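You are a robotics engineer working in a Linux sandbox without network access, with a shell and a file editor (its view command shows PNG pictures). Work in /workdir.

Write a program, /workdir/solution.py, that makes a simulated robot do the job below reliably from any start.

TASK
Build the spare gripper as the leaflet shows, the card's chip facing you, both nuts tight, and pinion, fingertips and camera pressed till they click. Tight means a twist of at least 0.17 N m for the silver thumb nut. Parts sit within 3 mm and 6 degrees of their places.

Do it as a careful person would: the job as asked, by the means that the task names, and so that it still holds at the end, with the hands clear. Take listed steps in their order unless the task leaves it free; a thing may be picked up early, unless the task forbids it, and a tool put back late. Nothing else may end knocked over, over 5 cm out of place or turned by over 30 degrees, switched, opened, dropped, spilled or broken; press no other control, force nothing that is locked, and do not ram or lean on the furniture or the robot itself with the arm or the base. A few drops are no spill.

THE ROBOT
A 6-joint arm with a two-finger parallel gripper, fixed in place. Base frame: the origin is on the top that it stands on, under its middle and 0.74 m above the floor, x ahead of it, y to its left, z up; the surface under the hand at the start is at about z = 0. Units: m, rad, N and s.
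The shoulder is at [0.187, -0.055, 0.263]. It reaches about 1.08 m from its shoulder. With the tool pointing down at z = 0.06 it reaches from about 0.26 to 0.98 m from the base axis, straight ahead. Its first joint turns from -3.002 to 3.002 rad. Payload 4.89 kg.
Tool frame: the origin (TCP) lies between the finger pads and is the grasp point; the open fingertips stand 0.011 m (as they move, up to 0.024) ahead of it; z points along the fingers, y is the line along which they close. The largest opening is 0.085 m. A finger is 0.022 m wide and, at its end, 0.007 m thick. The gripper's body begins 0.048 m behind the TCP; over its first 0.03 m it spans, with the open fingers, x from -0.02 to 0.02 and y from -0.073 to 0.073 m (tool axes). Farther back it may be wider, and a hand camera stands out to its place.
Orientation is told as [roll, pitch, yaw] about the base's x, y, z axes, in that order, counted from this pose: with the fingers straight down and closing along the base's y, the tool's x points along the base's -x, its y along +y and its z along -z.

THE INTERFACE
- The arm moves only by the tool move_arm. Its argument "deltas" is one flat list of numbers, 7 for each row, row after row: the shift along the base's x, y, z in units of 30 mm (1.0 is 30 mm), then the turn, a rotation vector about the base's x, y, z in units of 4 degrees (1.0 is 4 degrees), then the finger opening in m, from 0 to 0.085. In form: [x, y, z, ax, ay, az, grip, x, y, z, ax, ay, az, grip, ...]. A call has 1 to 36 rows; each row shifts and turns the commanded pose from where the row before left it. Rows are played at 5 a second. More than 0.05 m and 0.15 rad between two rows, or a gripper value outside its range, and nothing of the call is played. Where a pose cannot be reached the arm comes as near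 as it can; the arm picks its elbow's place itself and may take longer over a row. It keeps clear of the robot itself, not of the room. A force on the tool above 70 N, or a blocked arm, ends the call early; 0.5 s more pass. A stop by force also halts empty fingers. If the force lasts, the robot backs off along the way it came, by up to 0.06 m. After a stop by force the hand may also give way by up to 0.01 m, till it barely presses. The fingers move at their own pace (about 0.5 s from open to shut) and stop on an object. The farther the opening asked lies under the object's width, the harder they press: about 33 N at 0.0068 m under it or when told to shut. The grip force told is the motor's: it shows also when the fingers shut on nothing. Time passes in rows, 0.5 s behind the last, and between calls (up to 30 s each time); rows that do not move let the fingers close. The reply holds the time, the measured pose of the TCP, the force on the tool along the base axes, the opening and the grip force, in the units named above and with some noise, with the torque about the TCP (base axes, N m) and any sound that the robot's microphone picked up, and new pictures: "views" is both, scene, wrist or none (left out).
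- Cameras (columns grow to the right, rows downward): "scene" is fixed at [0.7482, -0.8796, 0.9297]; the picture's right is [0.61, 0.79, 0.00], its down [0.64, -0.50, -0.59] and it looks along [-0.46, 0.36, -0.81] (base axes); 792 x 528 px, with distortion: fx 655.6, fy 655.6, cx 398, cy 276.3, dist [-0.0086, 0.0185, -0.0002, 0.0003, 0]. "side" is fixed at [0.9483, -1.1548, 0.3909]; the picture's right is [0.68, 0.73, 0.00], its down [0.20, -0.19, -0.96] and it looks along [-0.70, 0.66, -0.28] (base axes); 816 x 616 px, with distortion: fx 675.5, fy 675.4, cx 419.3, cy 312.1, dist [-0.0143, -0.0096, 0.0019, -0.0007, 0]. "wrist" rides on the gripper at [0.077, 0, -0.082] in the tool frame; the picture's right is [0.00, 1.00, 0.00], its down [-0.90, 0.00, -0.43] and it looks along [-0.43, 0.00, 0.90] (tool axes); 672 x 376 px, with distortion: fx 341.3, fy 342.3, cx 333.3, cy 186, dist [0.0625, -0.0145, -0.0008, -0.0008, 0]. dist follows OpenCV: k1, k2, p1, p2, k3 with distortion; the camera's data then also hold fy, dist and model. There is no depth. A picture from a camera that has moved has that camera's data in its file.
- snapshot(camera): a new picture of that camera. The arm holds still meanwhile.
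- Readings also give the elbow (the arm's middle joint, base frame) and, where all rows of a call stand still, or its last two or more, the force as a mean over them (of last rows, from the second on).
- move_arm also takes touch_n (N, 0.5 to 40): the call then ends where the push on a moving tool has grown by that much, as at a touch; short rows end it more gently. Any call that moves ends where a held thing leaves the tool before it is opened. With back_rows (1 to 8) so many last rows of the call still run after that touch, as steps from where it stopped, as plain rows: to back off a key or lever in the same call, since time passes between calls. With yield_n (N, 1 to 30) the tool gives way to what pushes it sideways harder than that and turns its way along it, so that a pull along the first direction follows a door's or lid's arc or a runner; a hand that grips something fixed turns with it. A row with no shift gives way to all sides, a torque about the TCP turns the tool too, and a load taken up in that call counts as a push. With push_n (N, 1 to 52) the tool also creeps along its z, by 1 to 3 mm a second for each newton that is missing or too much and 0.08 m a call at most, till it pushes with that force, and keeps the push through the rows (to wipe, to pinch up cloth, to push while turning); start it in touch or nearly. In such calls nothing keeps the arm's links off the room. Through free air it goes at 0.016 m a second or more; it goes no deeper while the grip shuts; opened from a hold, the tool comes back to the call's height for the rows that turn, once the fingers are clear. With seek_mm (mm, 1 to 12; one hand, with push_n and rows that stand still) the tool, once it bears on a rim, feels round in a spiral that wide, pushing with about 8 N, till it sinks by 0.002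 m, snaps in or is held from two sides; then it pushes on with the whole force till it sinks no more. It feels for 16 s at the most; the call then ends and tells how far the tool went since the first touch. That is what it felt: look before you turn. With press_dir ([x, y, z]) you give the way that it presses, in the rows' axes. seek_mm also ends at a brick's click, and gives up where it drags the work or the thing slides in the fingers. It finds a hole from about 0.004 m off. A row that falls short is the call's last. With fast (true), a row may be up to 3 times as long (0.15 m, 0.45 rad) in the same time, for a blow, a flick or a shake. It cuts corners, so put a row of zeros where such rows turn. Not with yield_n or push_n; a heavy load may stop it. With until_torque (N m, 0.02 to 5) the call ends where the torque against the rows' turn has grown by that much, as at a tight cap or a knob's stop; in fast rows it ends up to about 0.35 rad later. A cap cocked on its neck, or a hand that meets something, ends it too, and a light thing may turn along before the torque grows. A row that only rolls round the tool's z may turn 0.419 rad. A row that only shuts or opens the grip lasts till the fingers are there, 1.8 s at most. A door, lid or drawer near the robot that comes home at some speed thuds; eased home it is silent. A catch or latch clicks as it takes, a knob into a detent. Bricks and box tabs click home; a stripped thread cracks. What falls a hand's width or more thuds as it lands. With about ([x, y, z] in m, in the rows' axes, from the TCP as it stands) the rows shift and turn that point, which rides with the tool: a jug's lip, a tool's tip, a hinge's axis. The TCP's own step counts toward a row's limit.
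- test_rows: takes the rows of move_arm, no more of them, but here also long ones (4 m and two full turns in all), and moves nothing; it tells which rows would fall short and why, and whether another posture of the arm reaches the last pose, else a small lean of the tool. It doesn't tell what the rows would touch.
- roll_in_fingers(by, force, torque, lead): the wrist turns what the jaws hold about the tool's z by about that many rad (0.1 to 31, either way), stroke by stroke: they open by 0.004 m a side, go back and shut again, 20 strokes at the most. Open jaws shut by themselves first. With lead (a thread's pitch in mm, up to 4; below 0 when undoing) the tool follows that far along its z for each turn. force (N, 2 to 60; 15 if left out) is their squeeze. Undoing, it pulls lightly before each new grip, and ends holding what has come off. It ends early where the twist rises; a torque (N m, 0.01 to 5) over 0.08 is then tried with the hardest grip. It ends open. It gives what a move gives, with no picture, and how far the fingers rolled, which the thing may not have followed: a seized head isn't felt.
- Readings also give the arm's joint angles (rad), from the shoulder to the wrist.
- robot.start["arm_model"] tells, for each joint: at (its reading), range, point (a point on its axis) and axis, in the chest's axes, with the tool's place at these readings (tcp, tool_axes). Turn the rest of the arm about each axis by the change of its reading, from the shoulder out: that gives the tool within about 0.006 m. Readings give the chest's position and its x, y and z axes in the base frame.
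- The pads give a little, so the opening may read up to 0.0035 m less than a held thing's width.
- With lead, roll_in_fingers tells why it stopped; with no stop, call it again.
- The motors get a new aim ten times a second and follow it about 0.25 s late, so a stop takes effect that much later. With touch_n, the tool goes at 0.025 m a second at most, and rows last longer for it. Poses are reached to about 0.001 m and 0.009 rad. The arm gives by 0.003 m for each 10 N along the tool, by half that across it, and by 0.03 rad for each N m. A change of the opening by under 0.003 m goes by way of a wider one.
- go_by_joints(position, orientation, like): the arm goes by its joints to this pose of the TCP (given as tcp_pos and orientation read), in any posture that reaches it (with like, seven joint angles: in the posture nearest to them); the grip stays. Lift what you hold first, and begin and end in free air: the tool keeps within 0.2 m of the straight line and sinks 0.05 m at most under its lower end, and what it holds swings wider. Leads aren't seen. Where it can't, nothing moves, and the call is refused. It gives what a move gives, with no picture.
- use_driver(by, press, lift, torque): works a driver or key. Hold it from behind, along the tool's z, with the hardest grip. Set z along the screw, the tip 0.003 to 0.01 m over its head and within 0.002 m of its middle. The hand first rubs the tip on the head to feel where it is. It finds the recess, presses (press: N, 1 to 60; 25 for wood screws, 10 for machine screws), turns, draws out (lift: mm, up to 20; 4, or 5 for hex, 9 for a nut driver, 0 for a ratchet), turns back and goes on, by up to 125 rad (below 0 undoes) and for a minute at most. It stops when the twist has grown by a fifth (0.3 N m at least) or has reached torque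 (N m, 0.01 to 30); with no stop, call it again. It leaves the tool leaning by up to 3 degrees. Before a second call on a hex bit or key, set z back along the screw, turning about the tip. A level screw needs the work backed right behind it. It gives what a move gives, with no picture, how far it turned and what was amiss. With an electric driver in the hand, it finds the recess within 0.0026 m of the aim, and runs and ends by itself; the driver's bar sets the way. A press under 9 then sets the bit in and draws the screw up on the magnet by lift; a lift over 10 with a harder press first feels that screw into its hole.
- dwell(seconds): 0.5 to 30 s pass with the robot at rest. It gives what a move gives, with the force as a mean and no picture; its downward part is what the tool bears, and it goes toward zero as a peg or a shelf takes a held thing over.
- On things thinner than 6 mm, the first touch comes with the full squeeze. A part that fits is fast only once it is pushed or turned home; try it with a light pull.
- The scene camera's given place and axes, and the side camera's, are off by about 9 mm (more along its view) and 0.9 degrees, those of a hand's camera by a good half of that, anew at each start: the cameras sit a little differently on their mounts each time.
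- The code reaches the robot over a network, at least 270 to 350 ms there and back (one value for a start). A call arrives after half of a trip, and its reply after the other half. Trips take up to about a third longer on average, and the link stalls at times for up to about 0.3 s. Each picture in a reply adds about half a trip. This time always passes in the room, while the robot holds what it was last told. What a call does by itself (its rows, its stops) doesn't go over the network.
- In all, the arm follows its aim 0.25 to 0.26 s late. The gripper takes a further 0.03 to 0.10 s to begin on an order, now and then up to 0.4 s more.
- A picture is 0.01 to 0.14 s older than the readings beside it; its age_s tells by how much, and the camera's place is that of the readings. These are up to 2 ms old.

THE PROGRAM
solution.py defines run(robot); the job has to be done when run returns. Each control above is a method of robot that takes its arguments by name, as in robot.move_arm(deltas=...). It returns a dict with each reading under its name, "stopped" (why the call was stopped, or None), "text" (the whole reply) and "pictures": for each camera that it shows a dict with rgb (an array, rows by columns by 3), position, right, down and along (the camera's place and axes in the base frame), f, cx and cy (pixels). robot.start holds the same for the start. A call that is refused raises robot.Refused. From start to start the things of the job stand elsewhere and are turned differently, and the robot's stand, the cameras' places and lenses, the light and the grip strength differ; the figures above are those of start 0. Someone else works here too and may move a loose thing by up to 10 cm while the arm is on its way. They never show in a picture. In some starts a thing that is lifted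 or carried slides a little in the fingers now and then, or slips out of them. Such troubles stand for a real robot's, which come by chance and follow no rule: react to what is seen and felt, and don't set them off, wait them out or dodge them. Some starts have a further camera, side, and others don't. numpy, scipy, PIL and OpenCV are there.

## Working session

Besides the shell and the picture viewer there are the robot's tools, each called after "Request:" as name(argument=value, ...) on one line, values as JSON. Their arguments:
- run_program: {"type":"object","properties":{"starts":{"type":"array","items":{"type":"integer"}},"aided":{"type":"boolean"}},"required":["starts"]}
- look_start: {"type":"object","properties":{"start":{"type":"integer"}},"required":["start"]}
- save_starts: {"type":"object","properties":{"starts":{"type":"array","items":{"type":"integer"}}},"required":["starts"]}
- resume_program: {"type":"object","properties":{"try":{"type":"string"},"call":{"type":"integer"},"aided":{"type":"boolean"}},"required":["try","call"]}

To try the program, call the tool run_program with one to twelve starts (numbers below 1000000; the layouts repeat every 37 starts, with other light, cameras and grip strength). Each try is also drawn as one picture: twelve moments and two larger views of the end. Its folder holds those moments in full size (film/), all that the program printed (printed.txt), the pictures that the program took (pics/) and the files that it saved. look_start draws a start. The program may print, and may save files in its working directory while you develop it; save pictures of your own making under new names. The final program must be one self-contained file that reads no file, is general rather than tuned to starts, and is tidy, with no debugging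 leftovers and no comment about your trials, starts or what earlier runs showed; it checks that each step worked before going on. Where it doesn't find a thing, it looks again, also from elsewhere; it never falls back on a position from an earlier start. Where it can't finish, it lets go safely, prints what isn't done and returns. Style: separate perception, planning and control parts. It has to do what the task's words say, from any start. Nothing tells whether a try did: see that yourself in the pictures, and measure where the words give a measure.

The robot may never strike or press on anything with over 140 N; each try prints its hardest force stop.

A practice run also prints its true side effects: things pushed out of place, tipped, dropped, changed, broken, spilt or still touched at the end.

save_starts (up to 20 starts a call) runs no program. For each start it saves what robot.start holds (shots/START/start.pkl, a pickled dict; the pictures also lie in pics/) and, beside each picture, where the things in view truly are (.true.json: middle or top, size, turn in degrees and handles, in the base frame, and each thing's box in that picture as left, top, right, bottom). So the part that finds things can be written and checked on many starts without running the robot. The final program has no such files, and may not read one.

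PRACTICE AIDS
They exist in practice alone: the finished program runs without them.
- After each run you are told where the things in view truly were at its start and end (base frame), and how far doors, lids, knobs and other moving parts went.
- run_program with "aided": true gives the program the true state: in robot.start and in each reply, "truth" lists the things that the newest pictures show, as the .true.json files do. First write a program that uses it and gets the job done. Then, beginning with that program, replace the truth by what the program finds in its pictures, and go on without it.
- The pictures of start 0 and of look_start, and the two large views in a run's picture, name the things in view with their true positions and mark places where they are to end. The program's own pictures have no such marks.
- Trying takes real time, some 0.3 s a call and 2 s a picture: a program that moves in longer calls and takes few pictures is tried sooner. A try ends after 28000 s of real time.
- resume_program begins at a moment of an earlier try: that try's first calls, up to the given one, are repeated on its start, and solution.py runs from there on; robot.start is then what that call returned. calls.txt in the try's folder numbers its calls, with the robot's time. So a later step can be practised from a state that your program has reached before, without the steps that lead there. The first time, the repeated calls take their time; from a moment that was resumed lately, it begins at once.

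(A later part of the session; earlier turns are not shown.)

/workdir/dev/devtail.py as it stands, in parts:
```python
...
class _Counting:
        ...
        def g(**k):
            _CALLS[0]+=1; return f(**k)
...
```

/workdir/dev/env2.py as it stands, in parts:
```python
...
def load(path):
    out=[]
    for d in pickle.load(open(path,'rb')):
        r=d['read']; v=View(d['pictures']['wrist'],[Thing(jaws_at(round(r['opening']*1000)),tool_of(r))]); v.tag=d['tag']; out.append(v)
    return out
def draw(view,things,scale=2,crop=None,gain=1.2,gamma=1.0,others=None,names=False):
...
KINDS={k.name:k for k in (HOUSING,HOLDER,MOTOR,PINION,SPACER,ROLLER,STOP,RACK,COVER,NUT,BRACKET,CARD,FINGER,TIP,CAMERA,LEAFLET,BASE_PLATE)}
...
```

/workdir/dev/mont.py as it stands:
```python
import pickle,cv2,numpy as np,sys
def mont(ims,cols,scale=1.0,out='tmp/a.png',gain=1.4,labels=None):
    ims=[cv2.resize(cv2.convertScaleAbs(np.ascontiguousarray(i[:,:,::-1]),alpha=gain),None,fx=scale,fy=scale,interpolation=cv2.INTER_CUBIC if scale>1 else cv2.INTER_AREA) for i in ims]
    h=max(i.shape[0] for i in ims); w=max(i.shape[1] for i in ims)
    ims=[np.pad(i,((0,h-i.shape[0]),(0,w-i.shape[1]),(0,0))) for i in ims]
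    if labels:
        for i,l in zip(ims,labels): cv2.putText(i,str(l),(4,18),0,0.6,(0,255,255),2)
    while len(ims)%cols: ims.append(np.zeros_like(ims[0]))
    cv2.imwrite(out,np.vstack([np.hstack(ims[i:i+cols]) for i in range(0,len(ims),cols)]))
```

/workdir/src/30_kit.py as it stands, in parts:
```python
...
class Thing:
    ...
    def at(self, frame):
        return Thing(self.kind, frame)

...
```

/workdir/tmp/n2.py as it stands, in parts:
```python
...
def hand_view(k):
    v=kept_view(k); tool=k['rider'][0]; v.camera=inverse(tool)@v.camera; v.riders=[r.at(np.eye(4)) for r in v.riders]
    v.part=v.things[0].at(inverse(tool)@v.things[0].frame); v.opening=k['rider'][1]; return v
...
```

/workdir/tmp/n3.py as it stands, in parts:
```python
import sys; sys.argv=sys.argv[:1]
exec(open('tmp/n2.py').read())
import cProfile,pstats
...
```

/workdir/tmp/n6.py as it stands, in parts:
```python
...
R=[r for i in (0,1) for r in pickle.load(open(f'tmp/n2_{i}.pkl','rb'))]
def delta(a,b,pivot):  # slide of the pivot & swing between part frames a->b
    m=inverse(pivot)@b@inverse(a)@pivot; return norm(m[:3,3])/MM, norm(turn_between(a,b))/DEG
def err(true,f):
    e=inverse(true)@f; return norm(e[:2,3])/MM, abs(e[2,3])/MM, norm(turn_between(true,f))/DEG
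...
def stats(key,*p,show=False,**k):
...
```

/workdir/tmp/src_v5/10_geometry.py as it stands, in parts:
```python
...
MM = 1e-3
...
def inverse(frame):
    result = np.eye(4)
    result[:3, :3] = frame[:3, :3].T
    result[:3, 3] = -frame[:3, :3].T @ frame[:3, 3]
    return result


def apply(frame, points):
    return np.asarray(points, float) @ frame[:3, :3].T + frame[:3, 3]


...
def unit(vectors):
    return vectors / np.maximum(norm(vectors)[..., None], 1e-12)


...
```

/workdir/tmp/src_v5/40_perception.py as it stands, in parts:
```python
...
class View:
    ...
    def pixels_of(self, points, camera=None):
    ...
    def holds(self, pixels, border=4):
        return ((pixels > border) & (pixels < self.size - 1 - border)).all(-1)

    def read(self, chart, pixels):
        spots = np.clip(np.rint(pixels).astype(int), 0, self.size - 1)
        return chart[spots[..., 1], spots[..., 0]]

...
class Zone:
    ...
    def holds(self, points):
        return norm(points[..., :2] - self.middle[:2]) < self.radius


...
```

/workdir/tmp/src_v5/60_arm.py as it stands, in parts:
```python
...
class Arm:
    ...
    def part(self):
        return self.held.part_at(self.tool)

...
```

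```bash
cd /workdir; export OMP_NUM_THREADS=1 OPENBLAS_NUM_THREADS=1; cat > tmp/n7.py <<'E'
__name__='x'
exec(open('tmp/n6.py').read())
R.sort(key=lambda r:(r['kind'],r['run'],r['call'],r['j']))
print(collections.Counter(r['kind'] for r in R if r['j']==0))
stats('multi',0.5,1,0.05,3,show=True)
E
python3 tmp/n7.py | cut -c1-130
```

```text
Counter({'fingertip': 24, 'finger': 21, 'card': 15, 'motor': 15, 'pinion': 14, 'cover': 13, 'spacer': 13, 'bracket': 11, 'end stop
  FIRE 020_start5 363 bracket [2.1 0.  1.5]
   WRONG 1 020_start5 363 bracket [1.5 0.1 0.5] [2.1 0.1 1.4] best [2.  0.3 0.4]
   WRONG 2 020_start5 363 bracket [-5.9  0.9 -1.6] [2.1 0.  1.5] best [2.1 0.  1.4]
  FIRE 020_start6 373 bracket [0.4 2.5 0.4]
  FIRE 021_start14 360 bracket [1.6 4.5 0.4]
   WRONG 1 021_start14 360 bracket [-3.   0.3  2.2] [4.8 1.  3.6] best [0.3 0.9 2.8]
   WRONG 2 021_start14 360 bracket [-1.3  8.9  2.1] [4.9 1.1 3.6] best [1.4 0.4 0.6]
   WRONG 1 020_start11 518 camera [ 1.5  1.3 -0.3] [ 4.5 13.5  0.9] best [2.  0.6 0.1]
   WRONG 2 020_start11 518 camera [ 2.7  4.9 -3.8] [1.  9.1 6. ] best [0.5 1.5 0.5]
   MISS 1 027_start41 571 camera [-2.6  1.9 -0. ] [2.2 2.3 0. ] best [0.3 0.  0.2]
   WRONG 2 027_start66 488 camera [ 3.   2.4 -8.3] [3.9 2.4 8.1] best [0.5 1.1 0.2]
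   WRONG 2 020_start3 393 card [ 3.6  0.5 -9. ] [1.4 2.8 4.9] best [0.  0.1 0.1]
   WRONG 2 021_start12 350 card [-2.3  2.9  8.8] [0.7 4.9 5.9] best [0.9 0.1 0.9]
   MISS 1 024_start15 93 card [-1.6  3.6 -1.1] [2.4 3.6 1.1] best [0.9 0.8 0.6]
   WRONG 2 027_start44 480 card [5.3 9.2 9.6] [1.5 2.9 4.2] best [1.5 2.9 4.2]
   MISS 1 027_start54 393 card [-2.7  4.5 -0.9] [2.4 4.9 0.9] best [0.4 0.1 0.7]
   MISS 1 027_start66 374 card [-2.3  2.4 -0.3] [2.5 2.4 0.3] best [0.3 0.4 1.2]
   MISS 1 021_start14 266 cover [-1.1  3.6 -0.9] [1.2 3.6 0.9] best [0.1 0.2 0.3]
   WRONG 1 020_start11 173 end stop [2.6 1.5 0.7] [3.3 3.2 3.2] best [3.  1.8 0.7]
   WRONG 2 020_start11 173 end stop [-5.7  8.3  0.8] [2.2 1.9 1.2] best [2.2 1.9 1.2]
   WRONG 1 020_start6 189 end stop [ 0.7  4.  -3. ] [2.4 2.4 4. ] best [0.4 0.7 1.4]
   MISS 2 021_start7 207 end stop [-4.6  4.  -8.2] [4.  4.6 8.2] best [0.5 0.1 1.3]
   WRONG 2 026_start27 61 end stop [-0.   3.4  1.5] [2.1 1.9 0.8] best [1.3 1.1 1.5]
   WRONG 2 027_start41 212 end stop [ 1.8  6.2 -8.5] [2.2 2.1 1.1] best [0.4 0.1 1.9]
   WRONG 1 027_start54 191 end stop [ 1.7  2.3 -1.1] [2.1 2.3 1.2] best [0.5 0.3 0.3]
   WRONG 2 027_start54 191 end stop [ 5.   9.8 -5.6] [3.2 3.7 2.7] best [0.4 0.2 0.8]
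   WRONG 1 027_start66 172 end stop [ 1.4  2.3 -0.5] [2.6 2.4 1. ] best [1.3 1.1 1.4]
   MISS 1 020_start5 406 finger [-3.2  2.8  0.1] [3.1 2.8 0.1] best [0.6 0.1 0.5]
   WRONG 2 027_start51 418 finger [ 2.8  4.8 -0.7] [2.6 6.2 2.1] best [1.2 1.8 0.2]
   WRONG 1 027_start66 421 finger [-1.9 -0.9 -1.4] [1.2 3.7 2.5] best [0.7 0.2 0.7]
   WRONG 2 027_start66 421 finger [-3.8 11.6  8. ] [1.2 3.5 2.4] best [0.7 0.6 0.3]
   MISS 2 020_start11 480 fingertip [-2.7 -0.6  9.4] [0.3 1.5 9.4] best [0.6 1.8 9.4]
   MISS 1 020_start3 584 fingertip [-2.4  4.7  1.3] [2.1 4.5 1.3] best [2.8 5.1 0.4]
   MISS 2 020_start3 584 fingertip [-4.7  6.4  8.5] [3.  5.2 8.5] best [0.3 1.4 0.8]
  FIRE 020_start5 455 fingertip [0.3 0.1 4.1]
   WRONG 1 020_start5 455 fingertip [2.9 2.8 1.3] [0.3 0.1 4.3] best [0.2 0.3 0.8]
   WRONG 2 020_start5 455 fingertip [-1.9  5.2 -6.1] [0.3 0.1 4.3] best [0.2 0.6 0.7]
   MISS 1 027_start44 652 fingertip [-2.6  3.5  0.7] [4.  1.  0.7] best [2.3 0.2 0.1]
   WRONG 2 027_start44 820 fingertip [-2.1 11.9 -4.7] [9.7 0.  0.4] best [3.  0.7 4.9]
   MISS 1 027_start51 441 fingertip [-1.9  1.3 -0.4] [2.  1.4 0.4] best [0.9 0.2 1.5]
   WRONG 2 027_start51 461 fingertip [ 2.3 -0.1  9.4] [ 1.4  6.4 14.4] best [4.4 2.9 1.8]
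   WRONG 2 027_start54 488 fingertip [ 2.6 11.5  5.3] [4.2 9.6 3.7] best [0.9 0.7 1.9]
   WRONG 2 020_start11 37 motor [-5.8  9.2  8.3] [2.9 7.4 2.8] best [0.5 0.8 0.5]
  FIRE 021_start14 38 motor [0.2 2.3 0.1]
  FIRE 020_start11 62 pinion [6.7 8.7 1.7]
   WRONG 1 020_start11 62 pinion [0.1 4.7 0.7] [6.6 8.6 1.6] best [0.8 4.2 0.7]
   WRONG 2 020_start11 62 pinion [ 5.4  1.7 -1.5] [6.6 8.7 1.8] best [6.7 0.5 1.3]
  FIRE 020_start3 60 pinion [5.5 6.3 2.5]
   WRONG 1 020_start3 60 pinion [-0.1  4.3  1.6] [5.4 6.2 2.6] best [0.9 3.9 1.6]
   WRONG 2 020_start3 60 pinion [-1.7  5.6 -3.6] [5.6 6.4 2.4] best [2.3 2.3 5.2]
   WRONG 1 020_start5 60 pinion [3.2 1.5 1.5] [4.3 4.6 3.7] best [0.9 0.9 0.9]
   WRONG 2 020_start5 60 pinion [-5.7  7.1  8.4] [4.3 5.8 2.2] best [1.4 2.  5.6]
   WRONG 1 020_start6 75 pinion [ 1.6 -0.2  0. ] [4.8 4.4 3.5] best [1.8 0.4 0. ]
   WRONG 2 020_start6 75 pinion [-0.9  7.  -0.9] [6.4 6.5 1.8] best [0.6 7.1 0.9]
  FIRE 021_start12 56 pinion [7.3 8.8 0.9]
   WRONG 1 021_start12 56 pinion [-3.7  3.9 -0.7] [6.3 7.4 2.2] best [1.6 1.7 1.7]
   MISS 2 021_start12 56 pinion [ 4.  -2.9 -2.7] [3.8 3.1 2.7] best [3.8 4.1 3. ]
   WRONG 1 021_start14 60 pinion [0.5 2.5 2.8] [6.8 8.4 0.4] best [0.8 1.2 1.3]
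   WRONG 2 021_start14 60 pinion [ 0.3  4.9 -8.2] [5.9 6.9 2.5] best [0.8 0.1 0.3]
  FIRE 021_start17 59 pinion [3.3 6.  2.2]
   WRONG 1 021_start17 59 pinion [ 2.9  3.4 -2.1] [5.  5.1 3.9] best [0.3 0.  0.2]
   WRONG 2 021_start17 59 pinion [-2.5  8.7 -5. ] [3.6 6.5 1.7] best [0.2 1.5 7.1]
  FIRE 021_start18 59 pinion [7.6 8.4 0.2]
   MISS 1 021_start18 59 pinion [ 0.1  3.7 -2. ] [0.2 3.7 2. ] best [0.5 2.2 1.4]
   MISS 2 021_start18 59 pinion [ 0.9 -0.   6.2] [0.9 0.  6.2] best [0.8 0.3 6.3]
   WRONG 1 021_start7 78 pinion [-2.9  1.3  1.8] [2.4 3.6 1.8] best [2.6 1.5 1.8]
   WRONG 2 021_start7 78 pinion [ 4.5  3.3 -8.4] [5.6 5.8 3.8] best [4.4 2.3 8.4]
  FIRE 027_start41 81 pinion [6.2 6.3 1.5]
   WRONG 1 027_start41 81 pinion [-2.7  4.3 -0.6] [6.  6.1 1.6] best [0.3 0.  0.3]
   WRONG 2 027_start41 81 pinion [0.7 0.3 1.2] [7.2 7.5 0.5] best [1.3 0.7 0.3]
  FIRE 027_start44 57 pinion [8.  9.1 0.1]
   WRONG 1 027_start44 57 pinion [ 2.7 -0.7  1.7] [ 8.9 10.3  1. ] best [2.4 0.3 0.1]
   WRONG 2 027_start44 57 pinion [ 3.8 10.9  3.3] [3.1 5.5 2.3] best [3.1 5.5 2.3]
  FIRE 027_start51 56 pinion [5.9 7.1 1.2]
   WRONG 1 027_start51 56 pinion [2.6 0.  1.2] [7.7 9.3 0.5] best [1.5 0.1 0.8]
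   WRONG 2 027_start51 56 pinion [5.5 7.7 9.6] [3.5 4.3 4. ] best [3.5 4.3 4. ]
   WRONG 1 027_start54 63 pinion [-3.2  1.4 -0.4] [3.9 6.4 2.1] best [0.3 0.1 0.1]
   WRONG 2 027_start54 63 pinion [ 0.7  5.6 -7.4] [0.9 2.5 8.5] best [0.4 1.  7.6]
   WRONG 1 027_start66 59 pinion [-1.8  1.2 -1.7] [5.9 6.1 1.8] best [0.6 0.6 0.5]
   WRONG 2 027_start66 59 pinion [0.3 2.3 2.7] [2.8 4.8 3.3] best [1.3 1.1 0.2]
  FIRE 020_start3 249 rack [4.1 2.1 0.8]
   WRONG 2 020_start3 249 rack [0.1 4.7 5.1] [2.  1.5 4.8] best [0.4 1.7 3. ]
   MISS 2 020_start5 219 rack [ 2.7 10.9  9.4] [ 5.1 12.5  9.4] best [0.2 0.4 0.5]
   MISS 1 021_start17 223 rack [ 3.3 -0.2 -1.1] [2.8 0.2 1.1] best [0.8 1.3 2.4]
   MISS 2 021_start17 223 rack [-5.2 10.   2.7] [4.4 9.5 2.7] best [1.3 0.  2. ]
   MISS 2 021_start18 248 rack [ 4.1 11.1 -9.5] [1.5 9.7 9.5] best [0.5 0.7 0.2]
   MISS 1 027_start51 208 rack [-0.8  1.1 -3.2] [2.2 0.9 3.2] best [0.9 0.7 0.2]
  FIRE 027_start66 244 rack [1.3 6.2 7.8]
   WRONG 1 027_start66 244 rack [3.1 1.5 0.3] [0.2 2.9 4.2] best [1.6 1.3 1.3]
   WRONG 2 027_start66 244 rack [-5.8  1.3  5.6] [1.3 6.4 7.7] best [1.3 0.4 1.4]
   WRONG 2 020_start5 148 roller [-3.1  8.5 -5.8] [1.4 2.2 4.6] best [0.6 0.4 1.6]
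   MISS 1 021_start12 137 roller [-3.4  2.9  0.2] [3.4 2.9 0.2] best [0.2 0.5 1.3]
   WRONG 2 021_start12 137 roller [ 2.4 11.2 -7.5] [0.1 1.1 4.2] best [0.  0.1 2.1]
   WRONG 1 021_start18 140 roller [-0.1  4.9 -2.4] [2.2 1.7 2.8] best [0.5 0.2 1.7]
  FIRE 027_start41 147 roller [0.6 2.8 1.9]
   MISS 1 027_start54 127 roller [-2.8  3.3  2.1] [2.9 3.2 2.1] best [0.5 0.6 0.6]
  FIRE 020_start3 102 spacer [1.1 0.8 2.7]
   WRONG 1 020_start3 102 spacer [-3.7  2.2 -3.3] [5.7 6.6 1.5] best [0.8 1.2 2.4]
   WRONG 2 027_start44 99 spacer [ 1.7  7.9 -8.3] [9.2 9.7 8.8] best [0.8 0.1 3.5]
   MISS 1 020_start5 298 thumb nut [-3.9  4.2 -0.9] [4.  4.2 0.9] best [0.7 0.2 0.5]
   MISS 2 027_start51 275 thumb nut [ 2.7 10.  -9. ] [2.4 9.6 9. ] best [0.8 0.5 0.7]
  FIRE 027_start66 316 thumb nut [0.8 2.1 1.5]
```

```bash
cd /workdir; export OMP_NUM_THREADS=1 OPENBLAS_NUM_THREADS=1; cat > tmp/n8.py <<'E'
__name__='x'
exec(open('tmp/n6.py').read())
H=pickle.load(open('tmp/holds.pkl','rb')); cam={}
for h in H:
    k=h['ks'][0]; cam[h['run'],k['call']]=inverse(k['rider'][0])@k['camera']
def px(c,p):
    l=apply(inverse(c),p); return 342*l[:,:2]/l[:,2:]
for r in R:
    c=cam[r['run'],r['call']]; sh=KINDS[r['kind']].shape; b=px(c,apply(r['belief'],sh.corners))
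    for key in('multi','single'):
        r[key+'f']=[]
        for f,(bo,s,cs,mn),way in r[key]:
            d=px(c,apply(f,sh.corners))-b; sl,sw=delta(r['belief'],f,r['pivot'])
            dm=apply(f,sh.middle)-apply(r['belief'],sh.middle); ray=unit(apply(r['belief'],sh.middle)-c[:3,3])
            r[key+'f'].append(dict(f=f,bo=bo,sh=s,cs=cs,way=way,rows=abs(d[:,1]).max(),sl=sl,sw=sw,ray=abs(dm@ray)/MM,e=err(r['true'],f)))
    d=px(c,apply(r['true'],sh.corners))-b; r['rows']=abs(d[:,1]).max()
pickle.dump(R,open('tmp/n8.pkl','wb'))
E
python3 tmp/n8.py
cat > tmp/n9.py <<'E'
exec(open('dev/env2.py').read())
import collections
R=pickle.load(open('tmp/n8.pkl','rb'))
def isbad(e): return e[0]>2.5 or e[1]>4 or e[2]>5
def choose(r,key,a=0.3,b=0.5,ray=0.5,margin=0.1,rows=4,least=0.45,vain=0.4,col=0.12,gain=1.1,tall=None):
    c=r[key+'f']; z=c[0]
    sc=[x['bo']-vain*x['sh']-(a*x['sl']+b*x['sw']+ray*x['ray'])*z['sh']/100-1000*(x['cs']<z['cs']-col) for x in c]
    i=1+int(np.argmax(sc[1:])); x=c[i]
    m=tall if tall is not None and r['kind'] in('bracket','card','finger','rack') else margin
    ok=sc[i]>sc[0]+m*z['sh'] and x['rows']>rows and x['bo']/x['sh']>least and x['bo']>gain*z['bo']
    return x if ok else None
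def stats(key,show=False,**k):
    n=collections.Counter()
    for r in R:
        x=choose(r,key,**k); click=r['kind'] in('pinion','fingertip','camera')
        if r['j']==0:
            n['fire']+=x is not None
            if show and x: print('  FIRE',r['run'],r['call'],r['kind'],np.array(x['e']),round(x['rows'],1))
        else:
            need=isbad(r[key+'f'][0]['e']); n['need']+=need
            n['missclick' if click else 'miss']+=need and x is None; n['wrong']+=x is not None and isbad(x['e']) and not click
            if show and (need if x is None else isbad(x['e']) and not click): print('  ','MISS' if x is None else 'WRONG',r['run'],r['call'],r['kind'],r['d'],np.array((x or r[key+'f'][0])['e']),round(r['rows'],1))
    return {k:int(v) for k,v in sorted(n.items())}
if __name__=='__main__':
  for key in('multi','single'):
    for kw in [{},dict(a=0,b=0,ray=0),dict(ray=1),dict(ray=2),dict(b=1),dict(a=0),dict(a=0,ray=1),dict(margin=0.05),dict(margin=0.02),dict(margin=0.15),dict(rows=3),dict(rows=6),dict(least=0.3),dict(least=0.6),dict(vain=0.3),dict(vain=0.5),dict(col=0.3),dict(gain=0),dict(tall=0.03)]:
        print(key,kw,stats(key,**kw))
E
python3 tmp/n9.py
```

```text
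multi {} {'fire': 8, 'miss': 14, 'missclick': 9, 'need': 229, 'wrong': 11}
multi {'a': 0, 'b': 0, 'ray': 0} {'fire': 17, 'miss': 13, 'missclick': 7, 'need': 229, 'wrong': 12}
multi {'ray': 1} {'fire': 6, 'miss': 16, 'missclick': 12, 'need': 229, 'wrong': 9}
multi {'ray': 2} {'fire': 6, 'miss': 17, 'missclick': 16, 'need': 229, 'wrong': 14}
multi {'b': 1} {'fire': 7, 'miss': 16, 'missclick': 11, 'need': 229, 'wrong': 10}
multi {'a': 0} {'fire': 9, 'miss': 14, 'missclick': 8, 'need': 229, 'wrong': 12}
multi {'a': 0, 'ray': 1} {'fire': 6, 'miss': 15, 'missclick': 11, 'need': 229, 'wrong': 10}
multi {'margin': 0.05} {'fire': 12, 'miss': 13, 'missclick': 8, 'need': 229, 'wrong': 11}
multi {'margin': 0.02} {'fire': 17, 'miss': 13, 'missclick': 7, 'need': 229, 'wrong': 11}
multi {'margin': 0.15} {'fire': 5, 'miss': 19, 'missclick': 14, 'need': 229, 'wrong': 11}
multi {'rows': 3} {'fire': 9, 'miss': 12, 'missclick': 9, 'need': 229, 'wrong': 12}
multi {'rows': 6} {'fire': 2, 'miss': 20, 'missclick': 12, 'need': 229, 'wrong': 10}
multi {'least': 0.3} {'fire': 8, 'miss': 13, 'missclick': 8, 'need': 229, 'wrong': 12}
multi {'least': 0.6} {'fire': 6, 'miss': 20, 'missclick': 20, 'need': 229, 'wrong': 9}
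multi {'vain': 0.3} {'fire': 8, 'miss': 14, 'missclick': 10, 'need': 229, 'wrong': 10}
multi {'vain': 0.5} {'fire': 7, 'miss': 14, 'missclick': 9, 'need': 229, 'wrong': 12}
multi {'col': 0.3} {'fire': 9, 'miss': 11, 'missclick': 9, 'need': 229, 'wrong': 10}
multi {'gain': 0} {'fire': 8, 'miss': 14, 'missclick': 9, 'need': 229, 'wrong': 11}
multi {'tall': 0.03} {'fire': 9, 'miss': 13, 'missclick': 9, 'need': 229, 'wrong': 11}
single {} {'fire': 9, 'miss': 12, 'missclick': 13, 'need': 233, 'wrong': 15}
single {'a': 0, 'b': 0, 'ray': 0} {'fire': 16, 'miss': 10, 'missclick': 8, 'need': 233, 'wrong': 18}
single {'ray': 1} {'fire': 7, 'miss': 15, 'missclick': 14, 'need': 233, 'wrong': 14}
single {'ray': 2} {'fire': 6, 'miss': 21, 'missclick': 17, 'need': 233, 'wrong': 16}
single {'b': 1} {'fire': 7, 'miss': 12, 'missclick': 15, 'need': 233, 'wrong': 15}
single {'a': 0} {'fire': 11, 'miss': 12, 'missclick': 13, 'need': 233, 'wrong': 15}
single {'a': 0, 'ray': 1} {'fire': 8, 'miss': 12, 'missclick': 13, 'need': 233, 'wrong': 14}
single {'margin': 0.05} {'fire': 13, 'miss': 11, 'missclick': 13, 'need': 233, 'wrong': 16}
single {'margin': 0.02} {'fire': 15, 'miss': 11, 'missclick': 13, 'need': 233, 'wrong': 16}
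single {'margin': 0.15} {'fire': 6, 'miss': 17, 'missclick': 13, 'need': 233, 'wrong': 14}
single {'rows': 3} {'fire': 12, 'miss': 9, 'missclick': 12, 'need': 233, 'wrong': 15}
single {'rows': 6} {'fire': 5, 'miss': 22, 'missclick': 14, 'need': 233, 'wrong': 12}
single {'least': 0.3} {'fire': 9, 'miss': 12, 'missclick': 13, 'need': 233, 'wrong': 15}
single {'least': 0.6} {'fire': 9, 'miss': 15, 'missclick': 21, 'need': 233, 'wrong': 12}
single {'vain': 0.3} {'fire': 11, 'miss': 11, 'missclick': 13, 'need': 233, 'wrong': 15}
single {'vain': 0.5} {'fire': 8, 'miss': 12, 'missclick': 15, 'need': 233, 'wrong': 15}
single {'col': 0.3} {'fire': 9, 'miss': 8, 'missclick': 10, 'need': 233, 'wrong': 16}
single {'gain': 0} {'fire': 9, 'miss': 12, 'missclick': 13, 'need': 233, 'wrong': 15}
single {'tall': 0.03} {'fire': 9, 'miss': 11, 'missclick': 13, 'need': 233, 'wrong': 16}
```

```bash
cd /workdir; export OMP_NUM_THREADS=1 OPENBLAS_NUM_THREADS=1; cat > tmp/n10.py <<'E'
__name__='x'
exec(open('tmp/n9.py').read())
R.sort(key=lambda r:(r['kind'],r['run'],r['call'],r['j']))
print(stats('multi',show=True,ray=0.7,col=0.25,margin=0.1))
sys.argv=sys.argv[:1]
R0=R
exec(open('tmp/n2.py').read())
ims=[]
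for r in R0:
    x=r['j']==0 and choose(r,'multi',ray=0.7,col=0.25,margin=0.1)
    if x:
        h=next(h for h in H if h['run']==r['run'] and h['ks'][0]['call']==r['call'])
        v=hand_view(h['ks'][1])
        for f in (r['true'],x['f']):
            im=draw(v,[v.part.at(f)],scale=3,gain=1.0,gamma=0.8,others=[]); p=v.pixels_of(v.part.middle)*3
            im=im[max(0,int(p[1])-230):int(p[1])+200,int(p[0])-160:int(p[0])+160].copy(); cv2.putText(im,r['run'][:3]+r['run'][9:]+' '+r['kind'],(5,20),0,0.6,(255,255,0),2); ims.append(im)
mont(ims,6,gain=1.1)
E
python3 tmp/n10.py
```

```text
   MISS 020_start3 367 bracket [-2.8  3.9  1.8] [1.  4.  1.6] 3.1
  FIRE 020_start6 373 bracket [0.4 2.5 0.4] 7.2
   WRONG 021_start14 360 bracket [-3.   0.3  2.2] [4.8 1.  3.6] 9.1
   MISS 027_start51 347 bracket [-4.7  6.4 -1.7] [4.  7.  1.9] 5.5
   MISS 020_start11 384 card [-4.5  7.1  2.9] [4.  7.2 2. ] 1.7
   MISS 024_start22 60 card [ 1.  -2.4  4.2] [2.8 0.4 3.5] 5.8
   WRONG 027_start44 480 card [5.3 9.2 9.6] [3.5 5.2 8.8] 35.0
   MISS 027_start54 393 card [-2.7  4.5 -0.9] [2.2 4.8 0.9] 3.0
   WRONG 020_start11 173 end stop [2.6 1.5 0.7] [3.3 3.2 3.2] 8.0
   MISS 020_start11 173 end stop [-5.7  8.3  0.8] [5.7 8.2 0.8] 2.2
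   MISS 021_start17 160 end stop [-3.4  4.8 -1.9] [3.2 4.6 2. ] 1.5
   WRONG 027_start54 191 end stop [ 5.   9.8 -5.6] [3.2 3.7 2.7] 31.4
   MISS 027_start51 418 finger [ 2.8  4.8 -0.7] [1.6 4.7 1. ] 20.1
   MISS 020_start11 480 fingertip [-2.7 -0.6  9.4] [0.6 1.8 9.4] 13.5
   MISS 020_start3 584 fingertip [-2.4  4.7  1.3] [2.5 4.9 1.2] 5.3
   MISS 020_start3 584 fingertip [-4.7  6.4  8.5] [1.7 4.7 8.8] 10.0
  FIRE 020_start5 455 fingertip [0.3 0.1 4.1] 5.0
   MISS 020_start5 479 fingertip [-5.8  8.4  0.3] [5.9 9.2 0.5] 5.9
  FIRE 027_start44 577 fingertip [5.7 4.5 8.2] 7.8
   MISS 027_start44 652 fingertip [-2.6  3.5  0.7] [3.5 0.5 0.8] 2.4
   MISS 027_start44 820 fingertip [-2.1 11.9 -4.7] [11.4  7.2  4.7] 23.8
   WRONG 020_start11 37 motor [-5.8  9.2  8.3] [2.9 7.4 2.8] 10.2
  FIRE 021_start14 38 motor [0.2 2.3 0.1] 4.8
   MISS 021_start12 56 pinion [-3.7  3.9 -0.7] [3.1 4.  0.8] 2.9
   MISS 021_start12 56 pinion [ 4.  -2.9 -2.7] [3.8 4.1 3. ] 5.1
   MISS 021_start18 59 pinion [ 0.9 -0.   6.2] [0.8 0.3 6.3] 5.6
   MISS 027_start41 81 pinion [-2.7  4.3 -0.6] [3.  4.5 0.4] 3.4
   MISS 027_start44 57 pinion [ 2.7 -0.7  1.7] [2.8 0.9 1.5] 5.9
   MISS 021_start17 223 rack [ 3.3 -0.2 -1.1] [3.5 0.3 0.9] 8.2
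   MISS 021_start17 223 rack [-5.2 10.   2.7] [ 4.9 10.1  1.4] 6.6
  FIRE 027_start66 244 rack [1.3 6.2 7.8] 8.9
   WRONG 027_start66 244 rack [-5.8  1.3  5.6] [1.1 5.9 7.7] 15.6
   WRONG 021_start18 140 roller [ 5.6  9.  -0.4] [2.8 2.2 3.1] 28.4
  FIRE 027_start41 147 roller [0.6 1.5 2.8] 4.5
   WRONG 027_start51 143 roller [0.6 4.9 2.3] [3.2 1.9 2.2] 9.8
   WRONG 027_start51 143 roller [ 3.3 10.3  2.6] [3.  1.8 2. ] 25.4
  FIRE 020_start3 102 spacer [1.1 0.8 2.7] 4.8
   MISS 020_start5 298 thumb nut [-3.9  4.2 -0.9] [3.1 3.  1.2] 2.6
   MISS 021_start14 286 thumb nut [-3.7  5.7  2. ] [3.  4.6 1.9] 3.4
{'fire': 7, 'miss': 12, 'missclick': 11, 'need': 229, 'wrong': 9}
```

View /workdir/tmp/a.png

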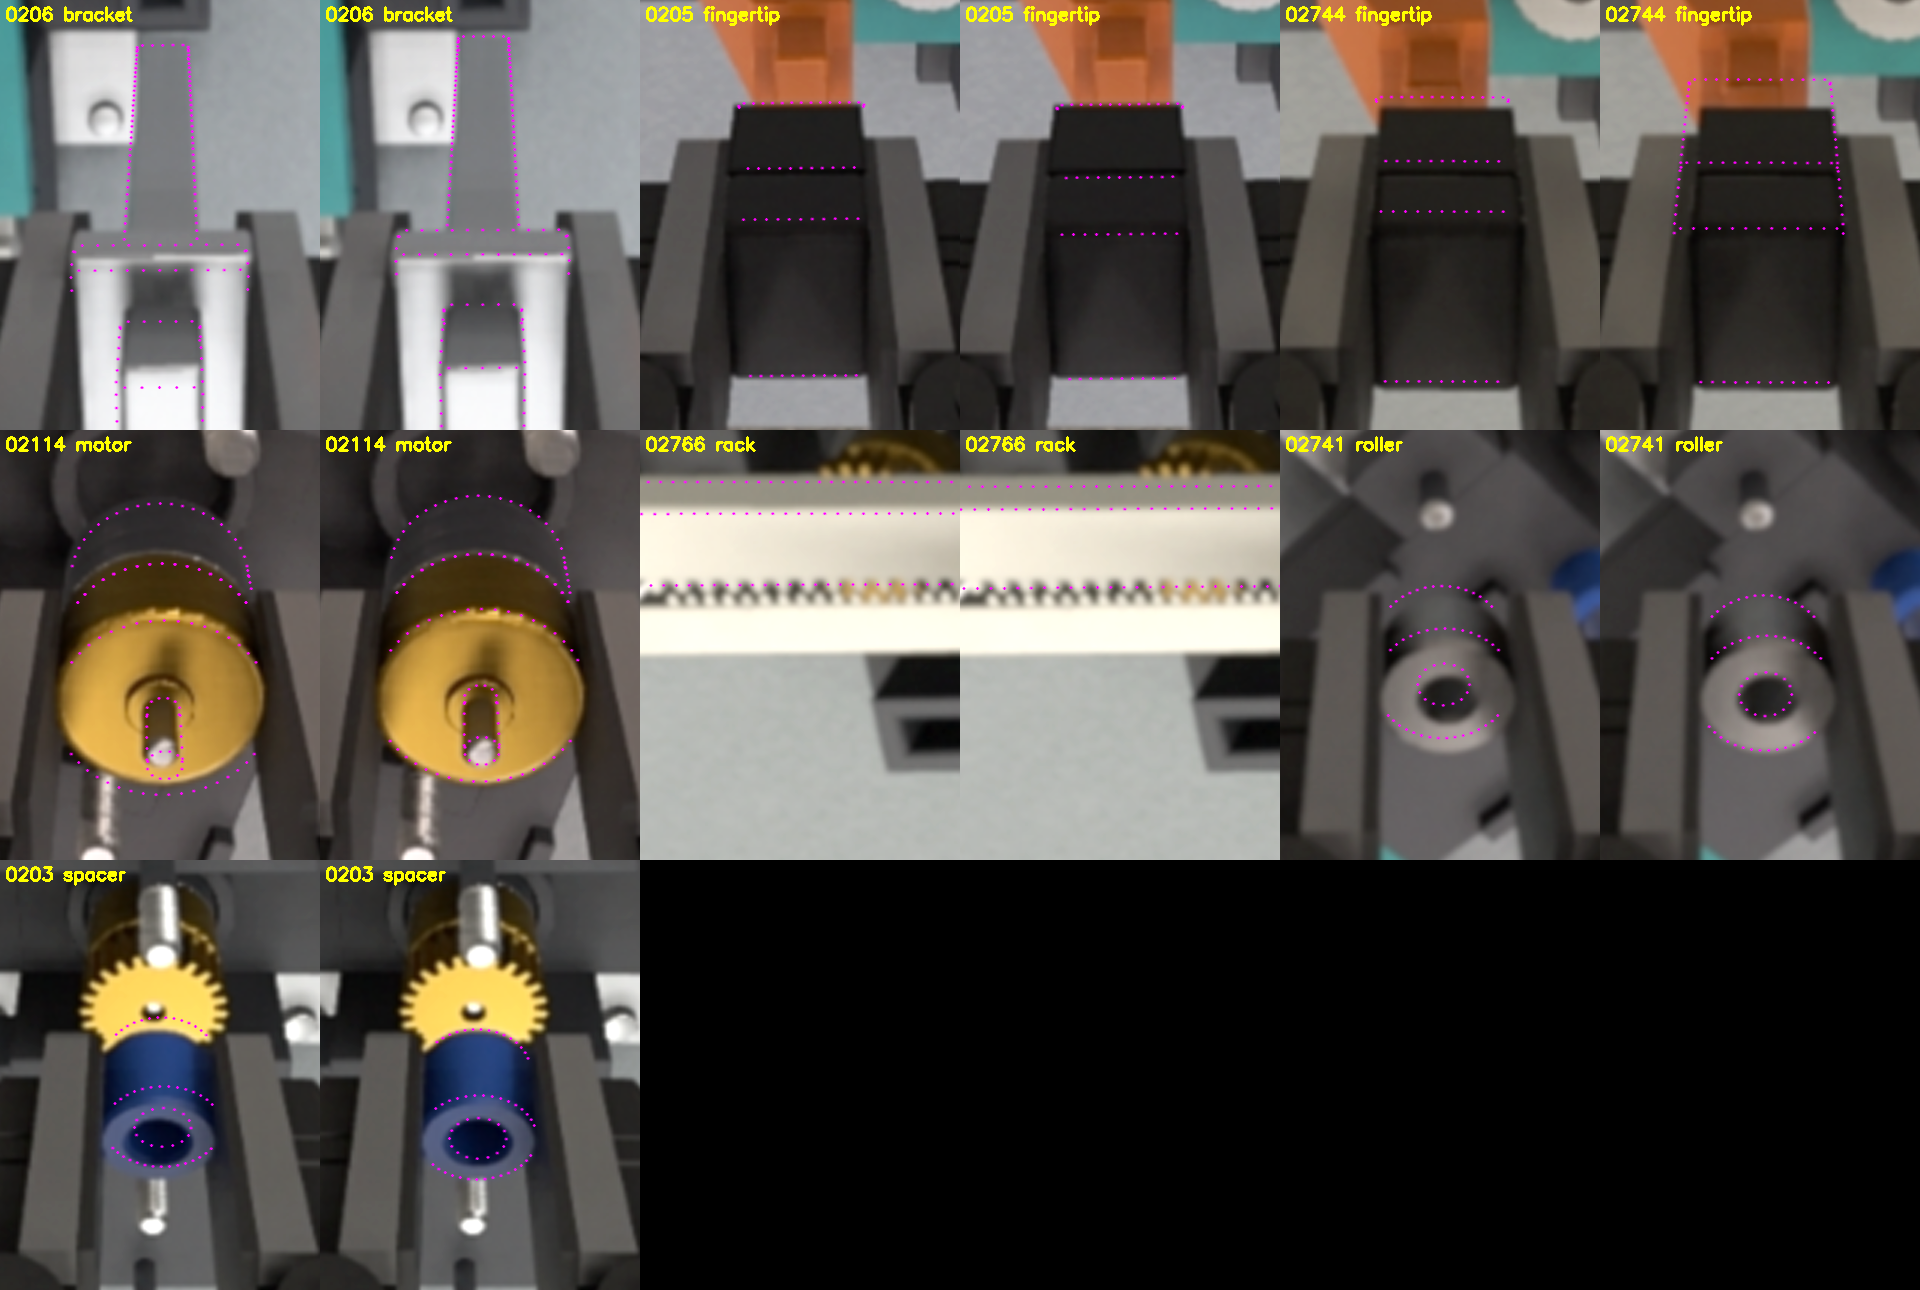

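```bash
cd /workdir; export OMP_NUM_THREADS=1 OPENBLAS_NUM_THREADS=1; cat > tmp/n11.py <<'E'
import sys; sys.argv=sys.argv[:1]
exec(open('tmp/n2.py').read())
from scipy.signal import find_peaks
ims=[]
for h in H:
    if h['kind']!='fingertip' or h['slid']: continue
    v=hand_view(h['ks'][0]); p=v.part
    if abs(p.frame[2,2])<0.95: continue
    eye=apply(inverse(p.frame),v.eye); ax=int(abs(eye[1])>abs(eye[0])); s=np.sign(eye[ax]); half=(7.85,10.95)[ax]
    def pt(a,z): q=np.zeros(3); q[ax]=a*s*MM; q[2]=z*MM; return v.pixels_of(apply(p.frame,q))
    rows=[pt(half,0),pt(half,14),pt(half,23.15),pt(-half,23.15)]; c=int(rows[1][0]); r=np.array([x[1] for x in rows])
    prof=np.log(v.image[:,c-10:c+11].mean((1,2))+5); g=np.gradient(prof); lo,hi=int(r[0]-8),int(r[3]+8)
    pk=find_peaks(abs(g[lo:hi]),height=0.02)[0]+lo
    print(h['run'],ax,(r-r[0]).round(1),[f'{"FSTB"[np.argmin(abs(r-x))]}{x-r[np.argmin(abs(r-x))]:+.0f}:{g[x]:.2f}' for x in pk])
    im=draw(v,[p],scale=4,gain=1.0,gamma=0.55,others=[]); ims.append(im[lo*4-20:hi*4+20,c*4-130:c*4+130])
mont(ims[:14],7,gain=1.1)
E
python3 tmp/n11.py
```

```text
020_start11 1 [ 0.  18.1 32.1 81.5] ['F-8:-0.05', 'F-4:-0.05', 'F+1:-0.57', 'S+0:-0.17', 'S+2:0.20', 'T+0:-0.04', 'T+4:0.09', 'B-9:0.02', 'B-6:0.03', 'B-0:0.30']
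020_start11 1 [ 0.  17.8 31.5 81.3] ['F-5:-0.07', 'F+2:-0.53', 'S+1:-0.13', 'S+3:0.18', 'S+5:-0.02', 'T+5:0.09', 'T+8:-0.02', 'B-18:0.02', 'B+1:0.31']
020_start3 1 [ 0.  22.3 39.7 92.1] ['F+1:-0.83', 'S+0:-0.28', 'S+2:0.26', 'T-0:0.02', 'T+3:0.08', 'T+6:0.04', 'T+9:0.02', 'T+19:0.02', 'B-23:0.02', 'B-19:0.02', 'B-13:0.02', 'B-5:0.03', 'B+1:0.32']
020_start3 1 [ 0.  22.3 39.8 92.2] ['F+2:-0.73', 'S+2:-0.18', 'S+4:0.16', 'T+1:0.05', 'T+4:0.10', 'T+9:-0.05', 'B-15:0.02', 'B+3:0.29']
020_start5 1 [ 0.  21.7 38.7 90.7] ['F+1:-0.73', 'S+1:-0.26', 'S+3:0.26', 'T+2:-0.05', 'T+4:0.05', 'T+6:0.08', 'T+26:0.03', 'B-22:0.02', 'B-11:0.02', 'B+1:0.52']
020_start5 0 [ 0.  22.1 39.3 76.3] ['F-7:-0.02', 'F-3:0.04', 'F-0:-0.21', 'S-2:0.02', 'S-0:-0.26', 'S+2:0.22', 'T-1:0.11', 'T+2:0.04', 'T+5:-0.09', 'B+0:0.50']
021_start12 1 [ 0.  20.6 36.7 88.9] ['F+1:-0.51', 'S+2:-0.13', 'S+4:0.11', 'T+1:0.09', 'T+6:-0.13', 'T+14:-0.02', 'T+19:-0.03', 'T+24:-0.02', 'B-25:-0.03', 'B-6:0.05', 'B+0:0.63']
021_start12 1 [ 0.  20.7 36.8 88.5] ['F+1:-0.66', 'S+0:-0.18', 'S+2:0.19', 'T-1:0.04', 'T+2:0.13', 'T+12:-0.04', 'T+22:0.02', 'B+0:0.28', 'B+3:0.05', 'B+5:-0.03']
021_start18 1 [ 0.  20.5 36.4 86.4] ['F+2:-0.53', 'S-0:-0.08', 'S+3:0.09', 'T+4:0.07', 'T+8:-0.04', 'B-11:0.02', 'B-7:0.02', 'B-0:0.26', 'B+6:0.03']
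021_start18 1 [ 0.  20.3 36.  86.1] ['F+1:-0.55', 'S-1:-0.12', 'S+2:0.14', 'S+4:-0.02', 'T+3:0.05', 'T+8:0.04', 'B-19:0.02', 'B-15:0.03', 'B-10:0.02', 'B-1:0.41']
026_start27 1 [  0.   26.   46.9 105.7] ['F+1:-0.58', 'S-3:0.02', 'S+0:-0.17', 'S+2:0.16', 'T-2:0.08', 'T+2:0.08', 'T+5:0.03', 'B-1:0.42']
026_start31 1 [ 0.  22.7 40.5 95.1] ['F+1:-0.57', 'S+2:-0.12', 'S+4:0.08', 'T+1:0.10', 'T+7:-0.14', 'T+12:-0.04', 'T+16:-0.04', 'T+20:-0.03', 'T+24:-0.02', 'T+27:-0.03', 'B-26:-0.03', 'B-23:-0.04', 'B-7:0.06', 'B-3:0.07', 'B+1:0.75']
027_start41 1 [ 0.  23.7 42.4 96.6] ['F+2:-0.53', 'S+0:-0.17', 'S+2:0.18', 'T-0:-0.02', 'T+3:0.07', 'T+6:0.09', 'B+1:0.36']
027_start41 0 [ 0.  25.3 45.2 83.2] ['F+2:-0.42', 'S+2:-0.13', 'S+4:0.11', 'T+1:0.05', 'T+4:0.05', 'T+7:-0.05', 'B-2:0.03', 'B+3:0.06']
027_start44 1 [ 0.  21.6 38.6 94.9] ['F+1:-0.47', 'S+1:-0.19', 'S+3:0.19', 'T-0:0.08', 'T+3:0.04', 'T+6:-0.14', 'T+12:-0.05', 'T+18:-0.04', 'T+27:-0.03', 'B-23:-0.03', 'B-20:-0.02', 'B-10:0.02', 'B-5:0.04', 'B-0:0.66']
027_start51 1 [ 0.  20.9 37.2 88. ] ['F+1:-0.53', 'S+0:-0.09', 'S+2:0.09', 'T+2:0.08', 'B-14:0.03', 'B-7:0.04', 'B-1:0.36']
027_start51 1 [ 0.  20.7 36.8 87.5] ['F+4:-0.51', 'S+2:-0.11', 'S+4:0.11', 'T+6:0.06', 'B+1:0.40']
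027_start54 1 [ 0.  19.2 34.1 83.9] ['F-7:0.02', 'F+0:-0.70', 'S+1:0.11', 'T-7:0.03', 'T+3:0.03', 'T+6:-0.12', 'T+16:-0.04', 'T+20:0.02', 'B-25:0.02', 'B-22:0.04', 'B-18:0.04', 'B-14:0.04', 'B-11:0.06', 'B-5:0.11', 'B-1:0.58']
027_start54 1 [ 0.  19.5 34.5 84.5] ['F+1:-0.56', 'S-1:0.02', 'S+1:-0.09', 'T+1:0.13', 'T+6:-0.15', 'T+15:-0.06', 'B-8:0.03', 'B-4:0.04', 'B+1:0.75']
027_start66 1 [ 0.  21.3 38.  91.7] ['F-5:0.02', 'F+2:-0.54', 'S+0:-0.16', 'S+3:0.16', 'T+1:0.02', 'T+4:0.03', 'T+8:-0.07', 'B-15:0.03', 'B-7:0.04', 'B+1:0.41']
027_start66 1 [ 0.  21.5 38.3 91.8] ['F+3:-0.61', 'S+2:-0.13', 'S+4:0.11', 'T+1:0.04', 'T+4:-0.05', 'T+8:0.09', 'B-22:0.02', 'B-16:0.02', 'B-4:0.03', 'B+2:0.37']
```

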